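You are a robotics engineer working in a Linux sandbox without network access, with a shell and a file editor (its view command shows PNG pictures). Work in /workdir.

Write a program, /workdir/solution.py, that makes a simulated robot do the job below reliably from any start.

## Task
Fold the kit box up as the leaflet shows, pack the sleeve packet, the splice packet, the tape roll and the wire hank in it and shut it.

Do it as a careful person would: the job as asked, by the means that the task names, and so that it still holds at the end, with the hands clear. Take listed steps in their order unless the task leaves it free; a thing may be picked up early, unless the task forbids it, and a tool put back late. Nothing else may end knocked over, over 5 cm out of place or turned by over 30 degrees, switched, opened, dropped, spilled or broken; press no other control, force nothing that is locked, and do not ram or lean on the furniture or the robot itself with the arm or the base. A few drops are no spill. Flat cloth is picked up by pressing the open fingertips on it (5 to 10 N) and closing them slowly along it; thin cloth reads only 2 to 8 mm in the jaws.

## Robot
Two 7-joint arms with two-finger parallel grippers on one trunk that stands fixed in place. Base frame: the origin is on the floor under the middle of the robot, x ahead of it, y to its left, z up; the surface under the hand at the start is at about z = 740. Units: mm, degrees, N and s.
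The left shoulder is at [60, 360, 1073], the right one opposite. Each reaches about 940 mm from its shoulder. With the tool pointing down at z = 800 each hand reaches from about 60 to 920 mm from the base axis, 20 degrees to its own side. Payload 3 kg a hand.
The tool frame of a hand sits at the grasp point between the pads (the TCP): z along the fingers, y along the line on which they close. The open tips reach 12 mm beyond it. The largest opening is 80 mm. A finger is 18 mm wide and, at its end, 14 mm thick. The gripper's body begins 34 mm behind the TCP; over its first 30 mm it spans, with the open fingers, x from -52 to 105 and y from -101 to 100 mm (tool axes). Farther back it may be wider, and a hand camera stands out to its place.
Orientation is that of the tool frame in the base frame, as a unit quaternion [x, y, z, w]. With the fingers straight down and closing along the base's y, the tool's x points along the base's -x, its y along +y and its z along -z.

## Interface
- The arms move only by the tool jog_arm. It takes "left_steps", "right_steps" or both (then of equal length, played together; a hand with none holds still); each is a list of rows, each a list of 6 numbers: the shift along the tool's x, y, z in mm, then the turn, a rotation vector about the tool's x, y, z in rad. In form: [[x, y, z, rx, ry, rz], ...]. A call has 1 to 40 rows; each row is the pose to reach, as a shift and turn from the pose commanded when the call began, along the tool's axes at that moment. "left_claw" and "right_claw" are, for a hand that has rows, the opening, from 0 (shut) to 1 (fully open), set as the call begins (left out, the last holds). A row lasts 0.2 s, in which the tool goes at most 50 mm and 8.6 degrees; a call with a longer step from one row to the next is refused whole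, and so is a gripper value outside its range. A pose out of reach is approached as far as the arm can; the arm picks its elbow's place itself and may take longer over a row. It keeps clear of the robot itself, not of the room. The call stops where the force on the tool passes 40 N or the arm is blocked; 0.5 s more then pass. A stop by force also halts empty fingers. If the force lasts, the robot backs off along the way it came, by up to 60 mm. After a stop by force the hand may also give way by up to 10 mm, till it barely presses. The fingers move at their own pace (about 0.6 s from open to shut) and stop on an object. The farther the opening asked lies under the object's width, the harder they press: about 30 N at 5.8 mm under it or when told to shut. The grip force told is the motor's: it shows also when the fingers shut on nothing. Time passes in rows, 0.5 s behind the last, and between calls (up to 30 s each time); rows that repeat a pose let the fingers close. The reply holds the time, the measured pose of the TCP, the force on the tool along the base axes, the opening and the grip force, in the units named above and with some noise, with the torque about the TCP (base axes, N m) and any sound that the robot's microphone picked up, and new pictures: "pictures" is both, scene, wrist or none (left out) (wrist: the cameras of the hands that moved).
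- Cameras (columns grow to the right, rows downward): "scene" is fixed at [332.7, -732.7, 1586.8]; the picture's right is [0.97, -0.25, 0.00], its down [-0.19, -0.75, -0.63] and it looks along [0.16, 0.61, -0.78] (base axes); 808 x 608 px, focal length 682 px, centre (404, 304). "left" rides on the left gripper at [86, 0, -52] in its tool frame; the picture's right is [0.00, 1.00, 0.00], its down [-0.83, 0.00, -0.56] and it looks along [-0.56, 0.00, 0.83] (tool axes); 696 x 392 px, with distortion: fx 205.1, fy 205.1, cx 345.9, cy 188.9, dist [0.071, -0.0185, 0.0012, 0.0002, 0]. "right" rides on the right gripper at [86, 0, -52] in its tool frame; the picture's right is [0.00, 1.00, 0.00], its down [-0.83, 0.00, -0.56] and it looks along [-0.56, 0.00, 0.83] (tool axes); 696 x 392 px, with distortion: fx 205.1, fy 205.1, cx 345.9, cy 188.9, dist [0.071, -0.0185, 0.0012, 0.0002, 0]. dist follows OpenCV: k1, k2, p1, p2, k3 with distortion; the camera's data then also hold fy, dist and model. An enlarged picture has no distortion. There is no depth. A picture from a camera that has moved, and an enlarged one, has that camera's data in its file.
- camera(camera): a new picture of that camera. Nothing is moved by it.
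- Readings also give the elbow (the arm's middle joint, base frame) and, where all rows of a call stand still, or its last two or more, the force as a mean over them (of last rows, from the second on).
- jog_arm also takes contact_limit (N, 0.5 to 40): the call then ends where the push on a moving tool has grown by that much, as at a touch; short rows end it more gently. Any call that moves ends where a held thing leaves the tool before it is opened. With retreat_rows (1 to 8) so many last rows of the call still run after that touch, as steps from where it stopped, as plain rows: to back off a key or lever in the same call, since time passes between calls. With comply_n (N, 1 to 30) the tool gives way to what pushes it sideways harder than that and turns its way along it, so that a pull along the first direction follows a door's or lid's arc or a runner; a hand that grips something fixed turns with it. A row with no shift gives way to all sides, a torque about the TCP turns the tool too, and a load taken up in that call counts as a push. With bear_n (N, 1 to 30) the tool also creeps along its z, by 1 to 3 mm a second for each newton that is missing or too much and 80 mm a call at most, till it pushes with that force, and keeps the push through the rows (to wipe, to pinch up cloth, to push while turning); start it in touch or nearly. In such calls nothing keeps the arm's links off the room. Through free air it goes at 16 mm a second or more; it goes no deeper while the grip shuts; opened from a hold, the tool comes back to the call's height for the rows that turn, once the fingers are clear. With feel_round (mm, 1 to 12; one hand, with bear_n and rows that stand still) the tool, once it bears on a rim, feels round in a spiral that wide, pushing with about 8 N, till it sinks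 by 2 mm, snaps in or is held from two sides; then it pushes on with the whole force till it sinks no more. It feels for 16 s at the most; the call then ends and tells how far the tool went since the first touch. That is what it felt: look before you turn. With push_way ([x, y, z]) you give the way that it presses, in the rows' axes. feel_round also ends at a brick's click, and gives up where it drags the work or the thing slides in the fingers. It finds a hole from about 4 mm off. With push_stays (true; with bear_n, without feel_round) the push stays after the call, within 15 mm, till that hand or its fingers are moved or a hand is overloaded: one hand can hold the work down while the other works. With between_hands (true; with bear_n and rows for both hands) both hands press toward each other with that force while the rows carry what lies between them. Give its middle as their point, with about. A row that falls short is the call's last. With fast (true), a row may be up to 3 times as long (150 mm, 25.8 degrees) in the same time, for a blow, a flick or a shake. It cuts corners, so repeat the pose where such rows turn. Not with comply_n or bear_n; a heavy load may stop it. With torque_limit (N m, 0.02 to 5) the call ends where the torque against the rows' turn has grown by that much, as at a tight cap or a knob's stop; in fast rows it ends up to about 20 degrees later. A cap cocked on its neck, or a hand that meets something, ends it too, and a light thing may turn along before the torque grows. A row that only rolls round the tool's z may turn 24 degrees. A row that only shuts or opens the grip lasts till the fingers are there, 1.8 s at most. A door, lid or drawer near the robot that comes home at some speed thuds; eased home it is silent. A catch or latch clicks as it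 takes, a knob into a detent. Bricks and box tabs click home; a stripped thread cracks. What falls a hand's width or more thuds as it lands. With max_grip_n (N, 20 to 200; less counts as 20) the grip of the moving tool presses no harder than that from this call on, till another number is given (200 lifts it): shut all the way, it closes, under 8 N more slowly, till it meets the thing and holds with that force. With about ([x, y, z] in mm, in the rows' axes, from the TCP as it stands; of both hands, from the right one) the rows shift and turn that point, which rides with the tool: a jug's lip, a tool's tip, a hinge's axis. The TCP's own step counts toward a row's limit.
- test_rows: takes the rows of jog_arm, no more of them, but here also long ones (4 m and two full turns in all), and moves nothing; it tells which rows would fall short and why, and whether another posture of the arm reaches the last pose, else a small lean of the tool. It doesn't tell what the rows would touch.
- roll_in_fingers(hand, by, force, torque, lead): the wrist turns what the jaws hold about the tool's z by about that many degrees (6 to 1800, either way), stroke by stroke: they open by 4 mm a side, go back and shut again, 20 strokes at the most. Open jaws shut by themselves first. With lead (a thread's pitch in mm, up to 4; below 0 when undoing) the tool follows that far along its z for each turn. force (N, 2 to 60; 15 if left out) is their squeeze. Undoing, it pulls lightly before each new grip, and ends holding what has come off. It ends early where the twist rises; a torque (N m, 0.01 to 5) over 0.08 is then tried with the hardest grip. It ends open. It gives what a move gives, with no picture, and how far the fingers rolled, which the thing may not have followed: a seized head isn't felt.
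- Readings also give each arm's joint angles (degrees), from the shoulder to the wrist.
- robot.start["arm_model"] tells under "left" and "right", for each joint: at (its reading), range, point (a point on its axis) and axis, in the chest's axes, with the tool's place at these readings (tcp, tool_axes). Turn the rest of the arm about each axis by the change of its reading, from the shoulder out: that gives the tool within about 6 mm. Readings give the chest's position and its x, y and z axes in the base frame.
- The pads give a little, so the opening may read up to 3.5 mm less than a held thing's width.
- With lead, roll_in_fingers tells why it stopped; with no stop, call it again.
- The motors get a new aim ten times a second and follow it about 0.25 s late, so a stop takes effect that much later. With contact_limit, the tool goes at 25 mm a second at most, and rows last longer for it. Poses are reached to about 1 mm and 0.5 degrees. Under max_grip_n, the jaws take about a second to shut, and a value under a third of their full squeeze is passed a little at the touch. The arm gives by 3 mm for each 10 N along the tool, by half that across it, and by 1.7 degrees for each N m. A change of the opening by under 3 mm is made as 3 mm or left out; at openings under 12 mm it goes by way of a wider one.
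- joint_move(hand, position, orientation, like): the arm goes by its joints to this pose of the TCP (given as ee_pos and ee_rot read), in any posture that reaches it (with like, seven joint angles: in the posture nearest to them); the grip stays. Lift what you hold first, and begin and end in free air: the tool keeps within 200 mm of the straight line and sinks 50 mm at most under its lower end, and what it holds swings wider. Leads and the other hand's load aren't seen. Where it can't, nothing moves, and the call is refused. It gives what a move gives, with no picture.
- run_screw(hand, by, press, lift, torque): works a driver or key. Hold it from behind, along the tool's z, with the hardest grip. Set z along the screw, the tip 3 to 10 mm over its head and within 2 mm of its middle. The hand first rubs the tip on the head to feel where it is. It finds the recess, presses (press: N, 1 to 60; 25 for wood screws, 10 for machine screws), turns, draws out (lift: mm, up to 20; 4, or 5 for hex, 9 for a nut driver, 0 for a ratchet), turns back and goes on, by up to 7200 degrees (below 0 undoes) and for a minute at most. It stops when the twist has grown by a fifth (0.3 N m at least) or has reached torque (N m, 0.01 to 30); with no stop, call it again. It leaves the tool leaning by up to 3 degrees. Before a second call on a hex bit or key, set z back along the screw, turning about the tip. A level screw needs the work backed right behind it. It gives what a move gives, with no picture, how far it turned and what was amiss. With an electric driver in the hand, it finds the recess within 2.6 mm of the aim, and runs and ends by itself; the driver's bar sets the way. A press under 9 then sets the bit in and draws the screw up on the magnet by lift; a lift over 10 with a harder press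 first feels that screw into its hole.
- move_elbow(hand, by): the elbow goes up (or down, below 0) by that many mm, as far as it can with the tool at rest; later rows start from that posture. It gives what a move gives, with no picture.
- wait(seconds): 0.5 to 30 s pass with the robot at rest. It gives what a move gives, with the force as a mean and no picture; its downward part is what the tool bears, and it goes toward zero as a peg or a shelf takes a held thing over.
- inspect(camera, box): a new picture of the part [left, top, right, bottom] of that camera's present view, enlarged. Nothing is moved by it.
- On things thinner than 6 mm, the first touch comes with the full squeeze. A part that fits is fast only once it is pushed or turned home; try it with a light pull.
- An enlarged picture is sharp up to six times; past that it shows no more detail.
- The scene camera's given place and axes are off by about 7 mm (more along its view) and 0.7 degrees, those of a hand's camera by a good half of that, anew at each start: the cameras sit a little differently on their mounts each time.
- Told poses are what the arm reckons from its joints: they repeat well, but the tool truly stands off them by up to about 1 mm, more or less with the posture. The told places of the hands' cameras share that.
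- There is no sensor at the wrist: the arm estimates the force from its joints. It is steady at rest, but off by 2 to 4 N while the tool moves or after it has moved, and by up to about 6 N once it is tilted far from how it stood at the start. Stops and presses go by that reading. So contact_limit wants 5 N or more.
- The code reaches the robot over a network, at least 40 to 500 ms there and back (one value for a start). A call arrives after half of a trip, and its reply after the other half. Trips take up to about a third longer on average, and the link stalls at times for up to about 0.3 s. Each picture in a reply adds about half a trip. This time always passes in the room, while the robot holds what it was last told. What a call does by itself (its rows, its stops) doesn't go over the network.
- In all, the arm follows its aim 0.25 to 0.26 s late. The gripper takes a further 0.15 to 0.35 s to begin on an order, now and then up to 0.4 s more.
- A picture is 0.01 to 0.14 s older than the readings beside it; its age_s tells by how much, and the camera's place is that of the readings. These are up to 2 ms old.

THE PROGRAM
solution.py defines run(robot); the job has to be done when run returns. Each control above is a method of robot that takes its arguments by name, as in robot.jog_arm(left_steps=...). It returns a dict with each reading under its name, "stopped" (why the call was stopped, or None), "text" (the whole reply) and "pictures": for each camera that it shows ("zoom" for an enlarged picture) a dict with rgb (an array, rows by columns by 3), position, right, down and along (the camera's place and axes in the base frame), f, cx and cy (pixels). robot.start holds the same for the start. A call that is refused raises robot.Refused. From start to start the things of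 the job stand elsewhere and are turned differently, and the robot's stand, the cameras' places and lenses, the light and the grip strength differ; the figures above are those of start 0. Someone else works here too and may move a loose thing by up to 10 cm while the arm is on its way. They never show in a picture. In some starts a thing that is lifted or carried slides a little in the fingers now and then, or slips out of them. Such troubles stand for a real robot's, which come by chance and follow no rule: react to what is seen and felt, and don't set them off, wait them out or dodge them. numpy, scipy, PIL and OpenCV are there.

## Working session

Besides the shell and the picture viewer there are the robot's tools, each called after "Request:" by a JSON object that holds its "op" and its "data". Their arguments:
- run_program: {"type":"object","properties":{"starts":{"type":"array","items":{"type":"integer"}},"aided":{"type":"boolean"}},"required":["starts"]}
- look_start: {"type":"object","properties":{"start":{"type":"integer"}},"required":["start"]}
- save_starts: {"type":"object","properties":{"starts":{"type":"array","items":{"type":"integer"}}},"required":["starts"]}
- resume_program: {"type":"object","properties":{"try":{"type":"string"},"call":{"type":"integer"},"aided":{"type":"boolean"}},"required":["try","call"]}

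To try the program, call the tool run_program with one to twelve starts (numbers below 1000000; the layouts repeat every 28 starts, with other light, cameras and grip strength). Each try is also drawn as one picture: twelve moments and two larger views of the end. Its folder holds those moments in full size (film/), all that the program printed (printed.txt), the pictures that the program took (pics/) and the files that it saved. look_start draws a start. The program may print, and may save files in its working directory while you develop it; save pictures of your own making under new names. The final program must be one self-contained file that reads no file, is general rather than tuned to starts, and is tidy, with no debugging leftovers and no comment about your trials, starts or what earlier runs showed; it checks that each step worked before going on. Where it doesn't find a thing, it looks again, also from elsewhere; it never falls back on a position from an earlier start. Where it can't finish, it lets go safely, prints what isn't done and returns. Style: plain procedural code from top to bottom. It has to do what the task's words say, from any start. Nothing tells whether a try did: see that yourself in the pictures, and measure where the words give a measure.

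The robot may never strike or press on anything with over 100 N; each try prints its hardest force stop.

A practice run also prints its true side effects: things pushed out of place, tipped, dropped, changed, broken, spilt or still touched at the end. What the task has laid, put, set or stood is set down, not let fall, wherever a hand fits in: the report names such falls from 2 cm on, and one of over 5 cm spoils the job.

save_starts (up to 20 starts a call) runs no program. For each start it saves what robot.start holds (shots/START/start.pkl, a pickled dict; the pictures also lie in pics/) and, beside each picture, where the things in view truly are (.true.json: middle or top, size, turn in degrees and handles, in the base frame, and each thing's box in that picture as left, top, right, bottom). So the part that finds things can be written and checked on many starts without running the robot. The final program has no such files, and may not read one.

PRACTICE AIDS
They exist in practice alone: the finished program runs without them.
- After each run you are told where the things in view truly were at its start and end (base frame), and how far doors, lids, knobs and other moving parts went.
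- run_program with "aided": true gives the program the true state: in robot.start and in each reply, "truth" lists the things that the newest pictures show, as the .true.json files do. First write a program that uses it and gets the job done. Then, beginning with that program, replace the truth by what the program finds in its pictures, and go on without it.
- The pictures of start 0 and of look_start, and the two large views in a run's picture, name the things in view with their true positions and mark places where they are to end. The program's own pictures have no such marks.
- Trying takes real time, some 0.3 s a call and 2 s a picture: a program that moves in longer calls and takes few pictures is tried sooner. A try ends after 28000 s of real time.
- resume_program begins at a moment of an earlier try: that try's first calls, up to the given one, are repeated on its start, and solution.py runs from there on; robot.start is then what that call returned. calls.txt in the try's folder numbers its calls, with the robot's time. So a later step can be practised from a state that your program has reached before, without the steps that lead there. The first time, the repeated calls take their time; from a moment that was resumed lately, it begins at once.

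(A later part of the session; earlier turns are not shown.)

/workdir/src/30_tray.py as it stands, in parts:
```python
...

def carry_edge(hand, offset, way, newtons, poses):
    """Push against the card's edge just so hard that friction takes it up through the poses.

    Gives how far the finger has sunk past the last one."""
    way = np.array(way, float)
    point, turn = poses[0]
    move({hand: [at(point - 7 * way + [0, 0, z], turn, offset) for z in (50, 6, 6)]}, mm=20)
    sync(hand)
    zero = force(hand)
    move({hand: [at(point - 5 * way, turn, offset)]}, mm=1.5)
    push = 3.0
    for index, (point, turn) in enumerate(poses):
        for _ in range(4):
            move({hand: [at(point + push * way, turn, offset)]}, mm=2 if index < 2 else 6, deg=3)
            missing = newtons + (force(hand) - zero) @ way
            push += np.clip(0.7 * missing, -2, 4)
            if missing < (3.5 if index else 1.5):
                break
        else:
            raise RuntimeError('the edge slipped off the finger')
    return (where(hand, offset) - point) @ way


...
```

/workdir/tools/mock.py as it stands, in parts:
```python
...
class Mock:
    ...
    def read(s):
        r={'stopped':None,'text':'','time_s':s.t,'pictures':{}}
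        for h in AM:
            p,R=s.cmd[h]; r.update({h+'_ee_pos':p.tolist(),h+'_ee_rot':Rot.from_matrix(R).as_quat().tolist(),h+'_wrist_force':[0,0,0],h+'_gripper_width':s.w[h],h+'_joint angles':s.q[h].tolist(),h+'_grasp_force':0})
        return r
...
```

```bash
cd /workdir; python tools/sm.py 066; cut -c1-150 runs/066_start61/log.txt | sed -n '1,200p' | grep -v find_thing | head -30
```

```text
066_start113 [554 42 -6] edge 350.0 ends [-620 620] leaf [800 15 7]; pick tap; put_ tap; pick spl; put_ spl; carr ; cal [530.2, 80.8, -0.3]; #56; l:Ls=1 Rs=7; l:Ls=6 Rs=16; ls:Rs=47; ls:Ls=45; bs:Ls=81 Lf=-1 Lb=-1; bs:Rs=84; #172; te:Lf=87; te:Rf=90; te:Lb=87; te:Rb=90 F=-1; #236; lf:F=20 T=1 I=1; <260 STOP row 2 (left hand): the held thing left the tool; th>; <264 STOP row 5 (left hand): the held thing left the tool; th>; <267 STOP row 2 (left hand): the held thing left the tool; th>; rf:Ls=88 Rs=87 Lf=90 F=89 T=78 I=90; <272 SOUND heard: click, click>; st:T=88; gt:w9.6 Ls=89 I=92; #285; rb:; tw:Lw=57; tw:T=87 Rw=56; ff:T=89 I=90 Fl=58; bw:Lw=90; bw:Rw=89; #383; pick tap; pack tap; pick spl; pack spl; pick sle; pack sle; pick wir; pack wir; #457; pl:B=24; cl:B=50 L=45; gt:w9.6 Rb=88; t:Lb=90 Rb=90 B=88 L=94 Fl=86; #523 DONE t1117
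066_start149 [510 -172 13] edge 350.0 ends [-675 570] leaf [790 -95 -4]; pick tap; put_ tap; pick spl; put_ spl; pick wir; put_ wir; carr ; cal [531.5, -81.7, -0.2]; #68; l:Ls=7 Rs=1; l:Ls=16 Rs=6; ls:Ls=46; ls:Rs=44; bs:Rs=82; bs:Ls=82; #187; te:Rf=87; te:Lf=89; te:Rb=87; te:Lb=90; #252; lf:F=15 T=5; rf:Ls=90 Rf=90 F=89 T=92 I=70; <287 SOUND heard: click, click>; st:T=90 I=89; gt:w9.6 Rs=89 I=90; #300; rb:; tw:Rw=57; tw:Lw=56; ff:Fl=59; bw:Rw=90; bw:Lw=88; #398; pick tap; pack tap; pick spl; pack spl; pick sle; pack sle; pick wir; pack wir; #471; pl:B=22; cl:I=89 B=50 L=45; (506 look flap:60 n115 0.7% d[1 -4 -0]); gt:w9.6 Lb=88 I=91 B=49; t:Lb=90 Rb=90 I=90 B=88 L=93 Fl=87; #537 DONE t1077
066_start50 [571 -83 -3] edge 455.0 ends [-625 625] leaf [880 0 9]; pick tap; put_ tap; pick wir; put_ wir; carr ; cal [607.5, -80.3, 0.2]; #53; l:Ls=7 Rs=1; l:Ls=16 Rs=6; 
  !!111 lift_side -1 0 ('the edge slipped off the finger')  |f [-96.8 -42.4 6.8] F[-6 -2 4] w80.0 |b [17.6 44.8 4.9] F[1 1 21] w79.9
  ; ls:Ls=48; <162 SHORT left row 2 (row 2: the arm would meet the other arm; short b>; ls:Rs=45; bs:Rs=82; bs:Ls=85; #195; te:Rf=87; te:Lf=89; te:Rb=87; te:Lb=89; #259; lf:F=17 T=7 I=1; rf:Rs=89 Rf=90 F=89 T=84 I=82; <294 SOUND heard: click, click>; st:T=90 I=90; gt:w9.6 Ls=89 I=91; #307; rb:; tw:Rw=56; tw:Lw=57 Fl=-4; ff:Fl=58; bw:Rw=89; bw:Lw=88; #404; pick tap; pack tap; pick spl; pack spl; pick sle; put_ sle; pack sle; pick sle; pack sle; pick wir; pack wir; #493; pl:I=90 B=23; cl:B=50 L=44; (528 look flap:58 n110 1.0% d[-1 -4 0]); gt:w9.6 Lb=88 I=91; t:Lb=90 Rb=90 B=88 L=94 Fl=86; #560 DONE t1103
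066_start61 [562 -156 3] edge 405.0 ends [-730 825] leaf [780 -105 -8]; carr ; cal [560.5, -80.6, -0.0]; #25; 
  !!42 lever -1 0 ('the edge slipped off the finger')  |f [-125.6 -8.8 5.7] F[-3 1 23] w0.0 |b [81.6 39.4 67.2] F[-1 2 -1] w79.9
  ; 
  !!67 lever 1 0 ('the edge slipped off the finger') Rs=3 Rw=2  tilt3 |f [-45.0 -32.4 125.4] F[1 0 -1] w79.9 |b [131.0 62.8 5.3] F[2 1 18] w0.0
  ; 
  !!87 lift_side -1 0 ('the edge slipped off the finger')  |f [-84.2 -42.3 10.2] F[2 0 0] w79.9 |b [16.9 44.8 5.2] F[1 4 18] w79.8
  ; 
  !!109 lift_side -1 1 ('the edge slipped off the finger') Ls=1  |f [-79.6 -42.2 16.0] F[1 0 0] w79.9 |b [18.4 44.7 5.1] F[3 2 17] w79.4
  ; 
  !!131 lift_side -1 2 ('the edge slipped off the finger')  |f [-79.7 -41.8 15.5] F[1 -2 0] w79.9 |b [18.5 45.0 5.1] F[2 4 19] w79.0
  ; 
  !!154 lift_side -1 3 ('the edge slipped off the finger')  |f [-78.1 -42.3 16.0] F[1 0 2] w79.9 |b [18.7 45.2 4.8] F[3 4 20] w79.7
  ; 
  !!160 raise_sides ('one side does not stay folded')  |f [-5.7 -131.2 150.5] F[1 -2 2] w79.9 |b [0.7 188.7 150.0] F[0 2 -1] w79.9
  
  6    6 survey [562 -156 3] edge 405.0 ends [-730 825] leaf [780 -105 -8] d[1 3 -0]
 13   21 carry_blank [560 -80 0]  d[1 -1 0]
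 25   35 calibrate [560.5, -80.6, -0.0] [0.9, 2.7, -6.3, 0.5, 0.6, -0.1, 0.3] [1.0, 0.4, 6.2, 0.1, 0.1, -0.4, 0.6] n710 d[0 -0 0]
 25   35 lay_out  d[0 -0 0]
 42   62   FAIL lever -1 0 RuntimeError('the edge slipped off the finger') d[0 -0 0] |f [-125.6 -8.8 5.7] F[-3 1 23] w0.0 |b [81.6 39.4 67.2] F[-1 2 -
 45   72 let_go  d[-1 -0 0]
 48   73 look  side-1:12 n219 0.3% d[-0 -0 -0]
 67  102   FAIL lever 1 0 RuntimeError('the edge slipped off the finger') Rs=3 Rw=2 d[6 -2 1] tilt3 |f [-45.0 -32.4 125.4] F[1 0 -1] w79.9 |b [131.0 6
 70  110 let_go  Rs=7 d[14 -0 2]
 73  112 look  side+1:6 n226 1.2% d[-0 -1 -0]
 87  133   FAIL lift_side -1 0 RuntimeError('the edge slipped off the finger') d[4 -1 1] |f [-84.2 -42.3 10.2] F[2 0 0] w79.9 |b [16.9 44.8 5.2] F[1 4
 90  141 let_go  d[3 -1 1]
 93  142 look  side-1:-1 n285 0.3% d[0 -1 -0]
109  164   FAIL lift_side -1 1 RuntimeError('the edge slipped off the finger') Ls=1 d[6 -0 1] |f [-79.6 -42.2 16.0] F[1 0 0] w79.9 |b [18.4 44.7 5.1] 
112  172 let_go  d[4 -0 1]
115  174 look  side-1:0 n285 0.3% d[-0 -1 -0]
131  196   FAIL lift_side -1 2 RuntimeError('the edge slipped off the finger') d[7 -0 2] |f [-79.7 -41.8 15.5] F[1 -2 0] w79.9 |b [18.5 45.0 5.1] F[2 
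134  204 let_go  d[5 1 2]
137  206 look  side-1:-1 n289 0.3% d[0 -1 0]
154  229   FAIL lift_side -1 3 RuntimeError('the edge slipped off the finger') d[6 0 1] |f [-78.1 -42.3 16.0] F[1 0 2] w79.9 |b [18.7 45.2 4.8] F[3 4 
157  237 let_go  d[3 0 1]
160  239 look  side-1:0 n296 0.3% d[0 -2 0]
160  239   FAIL raise_sides RuntimeError('one side does not stay folded') d[0 -2 0] |f [-5.7 -131.2 150.5] F[1 -2 2] w79.9 |b [0.7 188.7 150.0] F[0 2 
163  245 let_go  d[0 -2 0]
```

```bash
cd /workdir; awk '$1>=28 && $1<=110' runs/066_start61/trace.txt | grep -v free_hand | sed 's/ w[0-9.]*//g; s/carry_edge/ce/' | cut -c1-120
```

```text
28 41 spread_elbow d[0 -0 0] |f [-0.2 -170.2 299.5] F[1 0 1] |b [-1.0 300.5 300.2] F[-1 1 1]
29 44 lever d[0 -0 0] |f [-125.5 -8.8 50.0] F[2 2 1] |b [111.9 39.4 50.8] F[0 1 -1]
30 46 press d[0 -0 0] |f [-126.0 -9.0 9.2] F[1 1 1] |b [112.0 39.9 51.2] F[0 1 0]
31 48 press d[0 -0 0] |f [-125.5 -8.8 5.9] F[0 2 11] |b [111.8 39.8 51.2] F[0 1 -1]
32 49 press d[0 -0 0] |f [-125.5 -8.8 5.7] F[-2 1 23] |b [111.4 39.5 51.4] F[0 1 0]
33 51 ce d[0 -0 0] |f [-125.5 -8.8 5.7] F[-2 1 22] |b [112.2 39.4 7.4] F[-3 1 -2]
34 52 ce d[0 -0 0] |f [-125.5 -8.8 5.7] F[-2 1 22] |b [109.8 39.6 2.3] F[-1 1 -1]
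35 54 ce d[0 -0 0] |f [-125.5 -8.8 5.7] F[-3 1 22] |b [104.0 38.8 3.6] F[5 0 -2]
36 55 ce Ls=2 d[0 -0 0] tilt2 |f [-125.5 -8.8 5.7] F[-3 1 22] |b [104.2 39.3 9.7] F[4 0 -3]
37 57 ce Ls=5 Rs=2 B=2 d[-1 -0 0] tilt5 |f [-125.6 -8.8 5.7] F[-3 1 23] |b [102.9 39.6 24.4] F[7 0 -3]
38 58 ce Ls=9 Rs=3 B=3 d[-2 -0 0] tilt9 |f [-125.7 -8.8 5.7] F[-2 1 22] |b [100.5 39.5 43.8] F[5 1 -2]
39 60 ce Ls=-0 Rs=1 B=0 d[0 -0 0] |f [-125.6 -8.8 5.7] F[-2 2 22] |b [93.3 39.2 67.5] F[-1 1 -2]
40 61 ce d[0 -0 0] |f [-125.6 -8.8 5.7] F[-3 1 22] |b [89.1 39.5 67.6] F[-1 1 0]
41 62 ce d[0 -0 0] |f [-125.6 -8.8 5.7] F[-3 1 22] |b [85.8 39.4 67.8] F[-1 2 0]
42 62 ce d[0 -0 0] |f [-125.6 -8.8 5.7] F[-3 1 23] |b [81.6 39.4 67.2] F[-1 2 -1]
43 64 let_go d[0 -0 0] |f [-125.6 -8.8 5.7] F[-3 1 23] |b [81.5 39.3 67.2] F[-1 2 -1]
46 73 look d[-1 -0 0] |f [0.2 -130.6 150.4] F[3 0 -2] |b [-0.5 191.0 149.6] F[0 1 0]
49 76 lever d[-0 -0 -0] |f [-111.7 -31.4 52.1] F[1 0 0] |b [126.0 61.4 50.1] F[0 2 0]
50 77 press d[-0 -0 -0] |f [-111.6 -31.5 52.0] F[1 0 -1] |b [125.4 61.6 9.4] F[1 1 0]
51 80 press d[1 -1 -0] |f [-111.7 -31.5 52.1] F[1 0 -1] |b [126.6 62.1 5.7] F[-2 0 7]
52 81 press d[1 -1 -0] |f [-111.9 -31.5 52.2] F[1 -1 -1] |b [126.8 62.1 5.5] F[-5 1 14]
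53 82 press d[1 -1 -0] |f [-111.9 -31.5 52.2] F[1 -1 -1] |b [126.8 62.1 5.5] F[-5 2 18]
54 84 press d[1 -1 -0] |f [-112.0 -31.5 52.3] F[1 -1 -1] |b [126.9 62.1 5.4] F[-6 2 21]
55 85 ce d[1 -1 -0] |f [-112.1 -31.9 8.0] F[1 1 1] |b [127.0 62.1 5.4] F[-6 2 21]
56 87 ce d[1 -1 -0] |f [-109.9 -32.1 2.5] F[2 1 0] |b [127.0 62.0 5.4] F[-7 2 22]
57 88 ce d[2 -1 -0] |f [-102.9 -31.9 2.4] F[-1 0 1] |b [127.2 62.0 5.3] F[-5 2 21]
58 90 ce d[4 -1 -0] |f [-100.3 -32.9 2.5] F[-6 -1 0] |b [129.2 62.3 5.4] F[-3 1 20]
59 91 ce d[5 -1 -0] |f [-99.5 -33.0 8.0] F[-4 -1 0] |b [129.9 62.1 5.3] F[-1 1 19]
60 92 ce Ls=1 Rs=4 B=2 d[5 -1 1] tilt5 |f [-98.0 -33.4 21.6] F[-9 -4 0] |b [130.2 62.2 5.3] F[0 0 18]
61 94 ce Ls=3 Rs=9 B=3 d[6 -2 1] tilt9 |f [-95.3 -33.8 41.9] F[-7 -4 2] |b [130.3 62.2 5.3] F[1 1 18]
62 95 ce Ls=5 Rs=14 B=4 Rw=1 d[8 -1 1] tilt14 |f [-89.4 -33.7 65.9] F[-8 -2 1] |b [130.4 62.6 5.5] F[2 0 17]
63 97 ce Ls=7 Rs=21 B=6 d[12 -1 1] tilt21 |f [-79.7 -33.7 93.0] F[-10 -5 4] |b [130.8 62.7 5.5] F[2 0 17]
64 99 ce Ls=-0 Rs=3 B=0 d[6 -2 1] tilt3 |f [-57.4 -32.9 126.9] F[3 0 0] |b [131.1 62.8 5.2] F[2 1 19]
65 100 ce d[6 -2 1] tilt3 |f [-53.6 -32.3 125.2] F[1 2 0] |b [131.1 62.8 5.3] F[2 1 18]
66 101 ce d[6 -2 1] tilt3 |f [-49.7 -32.5 125.9] F[0 0 -1] |b [131.1 62.8 5.3] F[3 1 18]
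67 102 ce d[6 -2 1] tilt3 |f [-45.0 -32.4 125.4] F[1 0 -1] |b [131.0 62.8 5.3] F[2 1 18]
68 103 let_go d[6 -2 1] tilt3 |f [-45.2 -32.4 125.6] F[1 0 -1] |b [131.0 62.8 5.3] F[3 1 18]
71 112 look d[14 -0 2] |f [0.5 -130.7 149.8] F[1 0 2] |b [-0.1 190.3 150.9] F[0 0 -1]
74 114 lift_side d[-0 -1 -0] |f [-113.1 -71.5 75.5] F[1 0 1] |b [14.1 44.8 69.5] F[-1 2 -1]
75 115 hold_down d[-0 -1 -0] |f [-112.6 -71.4 75.2] F[0 1 1] |b [14.0 45.1 69.7] F[-1 1 -1]
76 117 press d[-0 -1 -0] |f [-112.4 -71.4 75.0] F[1 1 1] |b [14.2 44.7 8.8] F[0 2 0]
77 119 press d[-0 -1 -0] |f [-112.6 -71.3 75.0] F[0 1 1] |b [14.4 45.0 5.4] F[1 3 8]
78 121 press d[-0 -1 -0] |f [-112.7 -71.2 75.1] F[0 1 1] |b [14.4 45.0 5.2] F[-3 5 16]
79 122 press d[-0 -1 -0] |f [-112.8 -71.2 75.2] F[0 1 1] |b [14.4 45.0 5.1] F[-4 6 20]
80 124 ce d[1 -1 -0] |f [-112.5 -40.9 13.8] F[2 -1 1] |b [14.6 44.9 5.1] F[-4 6 20]
81 126 ce d[1 -1 -0] |f [-109.6 -42.6 6.8] F[2 -1 3] |b [14.7 44.8 5.1] F[-4 6 20]
82 127 ce d[1 -2 -0] |f [-103.6 -42.2 6.2] F[-3 1 6] |b [15.2 44.8 4.7] F[-3 5 19]
83 128 ce d[3 -1 1] |f [-101.6 -42.8 6.3] F[-7 0 3] |b [16.2 44.8 4.9] F[0 4 18]
84 129 ce d[4 -1 1] |f [-96.2 -42.5 9.8] F[1 -1 0] |b [16.9 44.9 5.2] F[1 3 18]
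85 130 ce d[4 -1 1] |f [-92.5 -42.8 10.6] F[0 -1 1] |b [16.9 44.9 5.2] F[1 4 18]
86 132 ce d[4 -1 1] |f [-89.4 -42.8 10.9] F[1 0 0] |b [16.9 44.8 5.2] F[1 3 18]
87 133 ce d[4 -1 1] |f [-84.2 -42.3 10.2] F[2 0 0] |b [16.9 44.8 5.2] F[1 4 18]
88 134 let_go d[4 -1 1] |f [-84.3 -42.4 10.2] F[2 0 0] |b [16.9 44.8 5.2] F[1 4 18]
91 142 look d[3 -1 1] |f [-0.7 -130.7 150.2] F[1 0 0] |b [-0.2 190.5 149.8] F[0 0 0]
94 145 lift_side d[0 -1 -0] |f [-112.4 -71.8 74.6] F[0 0 0] |b [14.5 44.5 70.7] F[1 2 0]
95 145 hold_down d[0 -1 -0] |f [-111.9 -71.8 74.4] F[1 1 0] |b [14.4 44.8 69.6] F[1 2 0]
96 147 press d[0 -1 -0] |f [-111.9 -71.9 74.4] F[1 0 0] |b [13.3 44.8 9.2] F[1 1 -1]
97 150 press d[0 -1 -0] |f [-112.1 -71.9 74.6] F[1 0 0] |b [14.6 44.5 4.9] F[-2 3 8]
98 151 press d[0 -1 -0] |f [-112.2 -71.8 74.7] F[1 0 0] |b [14.8 44.5 4.8] F[-4 3 16]
99 152 press d[0 -1 -0] |f [-112.3 -71.8 74.7] F[1 0 0] |b [14.9 44.4 4.7] F[-6 4 20]
100 154 ce d[1 -1 -0] |f [-110.9 -41.8 11.8] F[2 0 -1] |b [15.1 44.3 4.7] F[-6 4 20]
101 156 ce d[1 -1 -0] |f [-110.0 -41.7 7.0] F[0 -2 6] |b [15.2 44.5 4.9] F[-5 3 19]
102 157 ce d[1 -1 -0] |f [-103.7 -41.2 6.8] F[-3 -1 5] |b [15.4 44.5 4.9] F[-3 3 19]
103 158 ce d[3 -1 1] |f [-100.7 -41.2 6.6] F[-6 -1 4] |b [17.0 44.3 4.9] F[1 2 18]
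104 159 ce d[4 -1 1] |f [-99.3 -41.6 6.3] F[-8 -1 6] |b [17.7 44.7 5.0] F[3 2 17]
105 161 ce Ls=2 d[5 -1 1] |f [-98.1 -42.2 8.4] F[-6 -1 0] |b [18.3 44.7 5.1] F[4 1 17]
106 162 ce d[6 -0 1] |f [-91.7 -42.0 15.6] F[1 0 1] |b [18.5 44.8 5.1] F[3 2 17]
107 162 ce d[6 -0 1] |f [-88.0 -42.5 15.7] F[1 0 1] |b [18.4 44.8 5.1] F[3 2 18]
108 164 ce d[6 -0 1] |f [-83.5 -41.4 15.2] F[1 2 0] |b [18.4 44.7 5.1] F[3 2 17]
109 164 ce d[6 -0 1] |f [-79.6 -42.2 16.0] F[1 0 0] |b [18.4 44.7 5.1] F[3 2 17]
110 166 let_go d[6 -0 1] |f [-79.7 -42.2 16.0] F[1 0 0] |b [18.4 44.7 5.1] F[3 2 17]
```

```bash
cd /workdir && awk '$1>=75 && $1<=132' runs/066_start149/trace.txt | grep carry_edge | sed 's/ w[0-9.]*//g; s/carry_edge/ce/' | cut -c1-120; grep -h "grasp_force\|grip" runs/066_start61/calls.txt | head -3; head -c 600 runs/066_start61/calls.txt
```

```text
76 132 ce d[2 1 0] |f [-125.5 -8.6 5.5] F[-4 -2 24] |b [111.5 39.0 7.6] F[-2 1 0]
77 134 ce d[2 2 0] |f [-125.5 -8.6 5.5] F[-4 -2 24] |b [110.2 38.7 2.6] F[-1 0 2]
78 135 ce d[2 2 0] |f [-125.5 -8.6 5.4] F[-5 -2 25] |b [105.7 39.1 3.9] F[7 -2 0]
79 136 ce Ls=2 d[2 2 0] tilt2 |f [-125.5 -8.6 5.4] F[-4 -2 25] |b [105.4 39.3 9.0] F[5 -1 0]
80 138 ce Ls=5 Rs=1 B=2 d[2 2 0] tilt5 |f [-125.5 -8.6 5.4] F[-4 -2 25] |b [104.4 39.3 23.2] F[4 0 -2]
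81 139 ce Ls=10 Rs=3 B=3 d[1 2 0] tilt10 |f [-125.5 -8.6 5.5] F[-4 -2 24] |b [101.5 39.4 44.4] F[7 0 0]
82 141 ce Ls=15 Rs=4 B=4 d[-1 2 0] tilt15 |f [-125.5 -8.6 5.5] F[-4 -2 25] |b [96.1 39.2 68.1] F[6 -2 1]
83 142 ce Ls=22 B=6 d[-5 2 0] tilt22 |f [-125.5 -8.6 5.5] F[-4 -2 25] |b [86.2 39.3 96.2] F[5 0 1]
84 144 ce Ls=29 Rs=6 B=9 d[-10 2 0] tilt29 |f [-125.6 -8.6 5.6] F[-5 -2 25] |b [72.6 39.3 122.5] F[7 -2 3]
97 163 ce d[2 0 -0] |f [-112.3 -32.0 8.0] F[-1 -2 1] |b [126.1 61.9 5.6] F[-6 3 21]
98 165 ce d[2 0 -0] |f [-109.3 -32.7 2.3] F[-2 -2 1] |b [126.1 61.9 5.6] F[-6 3 21]
99 166 ce d[2 0 -0] |f [-102.1 -32.8 2.3] F[-4 -2 4] |b [126.1 61.9 5.6] F[-6 3 21]
100 167 ce d[3 0 -0] |f [-100.7 -32.9 2.1] F[-7 -3 2] |b [126.8 61.7 5.6] F[-5 3 21]
101 168 ce Ls=12 d[4 0 -0] |f [-99.3 -32.9 7.5] F[-6 -2 0] |b [127.5 61.9 5.6] F[-2 2 20]
102 170 ce Ls=16 Rs=3 d[5 0 -0] tilt3 |f [-96.7 -33.3 21.1] F[-7 -2 1] |b [128.0 61.9 5.6] F[0 1 19]
103 171 ce Ls=20 Rs=7 B=2 d[5 0 -0] tilt7 |f [-92.9 -33.4 41.1] F[-9 -4 -1] |b [128.2 61.9 5.7] F[0 2 20]
104 172 ce Ls=23 Rs=12 B=4 Rw=1 d[7 0 -0] tilt12 |f [-86.1 -33.5 65.5] F[-8 -6 2] |b [128.4 61.9 5.7] F[0 2 19]
105 174 ce Ls=30 Rs=18 B=6 d[9 0 -0] tilt18 |f [-73.5 -33.0 92.3] F[-7 -5 0] |b [128.4 62.0 5.7] F[1 1 18]
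106 176 ce Ls=38 Rs=26 B=8 Rw=2 d[14 0 -0] tilt26 |f [-51.5 -32.9 125.0] F[-6 -5 3] |b [128.5 62.0 5.7] F[0 2 19]
119 196 ce d[2 0 -0] |f [-112.1 -41.5 13.2] F[1 -3 0] |b [14.7 44.6 5.1] F[-6 4 23]
120 197 ce d[3 0 -0] |f [-110.0 -41.6 6.7] F[1 -2 0] |b [14.8 44.6 5.1] F[-5 3 22]
121 198 ce d[3 0 -0] |f [-102.2 -41.1 6.7] F[0 -2 1] |b [14.9 44.5 5.1] F[-5 3 22]
122 200 ce d[3 0 -0] |f [-98.8 -41.8 6.7] F[-1 -1 3] |b [14.9 44.4 5.1] F[-5 3 22]
123 200 ce d[4 0 -0] |f [-96.7 -42.1 6.8] F[-7 -4 4] |b [16.2 44.6 5.1] F[-2 2 21]
124 201 ce F=1 d[5 0 1] |f [-95.6 -42.1 6.7] F[-9 -5 4] |b [16.7 44.3 5.1] F[0 3 20]
125 202 ce Ls=20 d[5 0 1] |f [-94.2 -42.4 10.6] F[-8 -3 1] |b [16.9 44.4 5.1] F[0 2 20]
126 203 ce Ls=27 d[6 0 1] |f [-91.8 -42.5 15.9] F[-7 -3 1] |b [17.1 44.4 5.1] F[1 2 20]
127 204 ce Ls=34 d[6 0 1] |f [-88.7 -42.6 21.3] F[-6 -3 0] |b [17.2 44.4 5.1] F[1 2 20]
128 205 ce Ls=43 d[6 0 1] |f [-82.9 -42.3 28.6] F[-8 -4 2] |b [17.5 44.7 5.0] F[1 2 20]
129 206 ce Ls=55 d[6 0 1] |f [-75.2 -42.0 35.5] F[-7 -4 2] |b [17.6 44.7 5.0] F[1 2 20]
1 2.0 s jog_arm
2 2.2 s camera
3 2.5 s camera
4 5.5 s jog_arm
5 5.7 s camera
6 6.0 s camera
7 10.6 s jog_arm
8 12.1 s jog_arm
9 13.8 s jog_arm
10 15.4 s jog_arm
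11 16.5 s jog_arm
12 19.2 s jog_arm
13 21.4 s jog_arm
14 24.7 s jog_arm
15 24.9 s camera
16 25.2 s camera
17 28.2 s jog_arm
18 28.4 s camera
19 28.6 s camera
20 30.8 s jog_arm
21 31.0 s camera
22 31.3 s camera
23 34.7 s jog_arm
24 34.8 s camera
25 35.1 s camera
26 37.4 s jog_arm
27 39.4 s joint_move
28 41.3 s joint_move
29 44.1 s jog_arm
30 45.6 s jog_arm
31 47.8 s jog_arm
32 49.3 s jog_arm
33 51.0 s jog_arm
34 52.5 s jog_arm
35 53.9 s
```

```bash
cd /workdir && python - <<'E'
import glob,re
for r in sorted(glob.glob('runs/06[026]*/trace.txt')):
    L=open(r).read().split('\n'); groups=[]; prev=''
    for l in L:
        w=l.split()
        if len(w)<3: continue
        if w[2]=='carry_edge':
            if prev!='carry_edge': groups.append([])
            groups[-1].append(l)
        prev=w[2]
    g=groups[0]; o=[]
    for l in g[1:8]:
        m=re.search(r'\|b \[(\S+) \S+ (\S+)\] F\[(\S+) \S+ (\S+)\]',l); o.append('%s,%s(%s %s)'%m.groups())
    print(r[5:17],' '.join(o))
E
awk '$1>=98 && $1<=111' runs/066_start50/trace.txt | sed 's/ w[0-9.]*//g; s/carry_edge/ce/' | cut -c1-120; grep -n "SHORT\|look  side" runs/066_start50/log.txt | cut -c1-170
```

```text
060_start31/ 110.0,2.7(1 3) 103.4,2.5(6 2) 103.2,7.3(5 0) 102.4,22.6(5 1) 100.2,42.1(5 -1) 94.0,66.9(6 0) 84.7,94.7(6 1)
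060_start33/ 111.1,2.5(0 1) 104.3,2.5(6 0) 104.3,2.5(7 0) 104.3,8.9(7 1) 103.3,22.8(8 -1) 100.5,43.8(7 0) 94.8,68.5(8 -1)
060_start41/ 110.2,2.4(-2 6) 104.3,2.5(4 4) 103.9,2.4(8 3) 103.7,7.5(6 0) 102.9,22.3(5 0) 100.3,43.2(8 1) 94.7,66.9(8 0)
062_start37/ 109.5,2.5(0 3) 103.4,2.3(4 -1) 103.0,2.5(10 -2) 102.9,7.3(6 -3) 101.8,22.5(9 -3) 99.5,42.9(7 -3) 93.7,67.9(9 -1)
062_start48/ 110.3,2.0(-1 0) 103.8,2.0(10 -2) 104.1,7.2(5 -3) 103.0,23.0(7 -1) 100.4,43.2(6 -2) 94.4,67.9(8 -2) 84.4,95.7(7 0)
062_start50/ 110.3,2.0(1 1) 103.3,2.0(5 1) 103.1,8.2(6 -1) 102.2,21.9(6 0) 99.5,44.1(8 -1) 93.8,67.6(6 0) 84.0,95.4(8 1)
99 155 lift_side d[-0 -0 -0] |f [-112.3 -71.0 75.0] F[3 1 2] |b [13.3 45.1 69.9] F[-1 -1 0]
100 155 hold_down d[-0 -0 -0] |f [-112.2 -70.8 75.0] F[3 1 2] |b [13.3 45.2 69.9] F[-1 -1 0]
101 157 press d[-0 -0 -0] |f [-112.2 -70.9 75.0] F[2 1 2] |b [14.2 44.1 8.8] F[-1 0 0]
102 160 press d[-0 -0 -0] |f [-112.3 -70.8 75.1] F[2 1 2] |b [14.0 44.3 5.4] F[-4 -1 7]
103 161 press d[-0 -0 -0] |f [-112.5 -70.8 75.2] F[2 1 2] |b [14.1 44.3 5.2] F[-7 1 15]
104 162 press d[-0 -0 -0] |f [-112.6 -70.8 75.3] F[3 1 2] |b [14.2 44.3 5.2] F[-7 2 19]
105 163 press d[-0 -0 -0] |f [-112.6 -70.8 75.3] F[2 1 2] |b [14.3 44.2 5.1] F[-8 3 22]
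106 165 ce d[-0 -0 -0] |f [-112.0 -41.6 12.9] F[2 0 2] |b [14.5 44.2 5.1] F[-8 3 22]
107 166 ce d[-0 -0 -0] |f [-109.3 -42.1 6.7] F[1 1 0] |b [14.4 44.1 5.0] F[-7 2 21]
108 168 ce d[-0 -0 -0] |f [-102.3 -41.4 6.9] F[0 0 1] |b [14.5 44.1 5.0] F[-7 2 22]
109 169 ce d[1 -0 -0] |f [-100.0 -41.6 6.8] F[-5 -1 4] |b [15.5 44.0 5.0] F[-4 2 22]
110 170 ce d[3 -0 -0] |f [-98.4 -42.1 6.8] F[-5 -2 4] |b [16.6 44.4 4.9] F[-1 2 21]
111 170 ce d[4 -0 -0] |f [-96.8 -42.4 6.8] F[-6 -2 4] |b [17.6 44.8 4.9] F[1 1 21]
33: 76  120 look  side-1:10 n293 0.3% Lw=1 d[-1 -1 -1]
35: 98  152 look  side+1:6 n266 0.2% d[-0 -0 -0]
38:117  180 look  side-1:16 n290 0.3% d[-1 -0 -1]
40:143  214 look  side-1:48 n265 0.3% d[-1 -0 -0]
41:162  241   SHORT left  row 2 (row 2: the arm would meet the other arm; short by 6.0 mm and 0.0 degrees)
43:165  243 look  side+1:49 n270 0.3% d[-0 -0 -0]
45:180  278 look  side+1:83 n291 0.3% d[-1 -0 0]
47:195  315 look  side-1:85 n307 0.4% d[-1 -1 -0]Traceback (most recent call last):
  File "<stdin>", line 11, in <module>
IndexError: list index out of range
```

```bash
cd /workdir && cat > tools/ce.py <<'E'
"""ce.py RUN: height and force of the lifting finger in each carry_edge"""
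import glob,re,sys
for r in sorted(glob.glob('/workdir/runs/%s*/trace.txt'%sys.argv[1])):
    L=open(r).read().split('\n'); groups=[]; prev=''
    for l in L:
        w=l.split()
        if len(w)<3: continue
        if w[2]=='carry_edge':
            if prev!='carry_edge': groups.append([])
            groups[-1].append(l)
        prev=w[2]
    for g in eval('groups[%s]'%(sys.argv[2] if len(sys.argv)>2 else ':')):
        h='b' if re.search(r'\|f[^|]* w0\.',g[0]) else 'f'
        print(r[23:-10],g[0].split()[0],h,' '.join('%s,%s(%s %s)'%re.search(r'\|%s \[(\S+) \S+ (\S+)\] F\[(\S+) \S+ (\S+)\]'%h,l).groups() for l in g[1:7]))
E
python tools/ce.py 066 0:2; diff <(sed -n '/^def carry_edge/,/^def wall_point/p' runs/062_start50/solution.py) <(sed -n '/^def carry_edge/,/^def wall_point/p' solution.py); awk '$1>=33 && $1<=36' runs/066_start61/joints.txt;  awk '$1>=76 && $1<=79' runs/062_start37/joints.txt
```

```text
113 62 b 110.5,2.9(1 2) 104.8,2.8(9 0) 104.7,8.2(6 -1) 103.5,23.4(11 -2) 101.2,42.7(5 -2) 95.3,68.3(9 -1)
113 82 f -109.9,2.4(-1 3) -103.2,2.1(-3 5) -101.0,2.0(-7 5) -99.8,7.3(-2 2) -97.6,6.6(-7 3) -95.3,21.1(-7 1)
149 76 b 110.2,2.6(-1 2) 105.7,3.9(7 0) 105.4,9.0(5 0) 104.4,23.2(4 -2) 101.5,44.4(7 0) 96.1,68.1(6 1)
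149 97 f -109.3,2.3(-2 1) -102.1,2.3(-4 4) -100.7,2.1(-7 2) -99.3,7.5(-6 0) -96.7,21.1(-7 1) -92.9,41.1(-9 -1)
50 61 b 110.3,2.3(-1 2) 103.5,2.1(3 2) 102.6,2.6(7 0) 102.8,7.7(3 -1) 101.5,23.5(11 0) 99.2,43.2(6 -1)
50 83 f -109.3,2.2(1 0) -103.5,1.9(-5 4) -103.2,1.9(-6 4) -100.9,6.2(-6 -2) -99.3,21.0(-5 0) -95.1,40.8(-6 1)
61 33 b 109.8,2.3(-1 -1) 104.0,3.6(5 -2) 104.2,9.7(4 -3) 102.9,24.4(7 -3) 100.5,43.8(5 -2) 93.3,67.5(-1 -2)
61 55 f -109.9,2.5(2 0) -102.9,2.4(-1 1) -100.3,2.5(-6 0) -99.5,8.0(-4 0) -98.0,21.6(-9 0) -95.3,41.9(-7 2)
33 [17 61 22 73 -24 52 -46] [351 238 1157] [-1 31 33 146 22 -2 -85] [284 -317 1307]
34 [17 62 22 73 -23 52 -46] [351 237 1154] [-1 31 33 146 22 -2 -85] [284 -317 1307]
35 [17 61 22 75 -24 51 -46] [350 238 1161] [-1 31 33 146 22 -2 -85] [284 -317 1307]
36 [17 60 22 76 -24 51 -46] [349 239 1165] [-1 31 33 146 22 -2 -85] [284 -317 1307]
76 [16 58 24 82 -25 49 -42] [347 246 1179] [-1 30 37 149 35 -4 -95] [278 -313 1312]
77 [16 58 24 82 -26 47 -42] [347 246 1178] [-1 30 37 149 35 -4 -95] [278 -313 1312]
78 [16 57 24 84 -26 46 -42] [346 247 1183] [-1 30 37 149 35 -4 -95] [278 -313 1312]
79 [15 56 24 85 -26 46 -41] [345 247 1185] [-1 30 37 149 35 -4 -95] [277 -313 1312]
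```

```bash
cd /workdir && python tools/vv.py c 066_start61/47 066_start61/48
```

```text
(no output)
```

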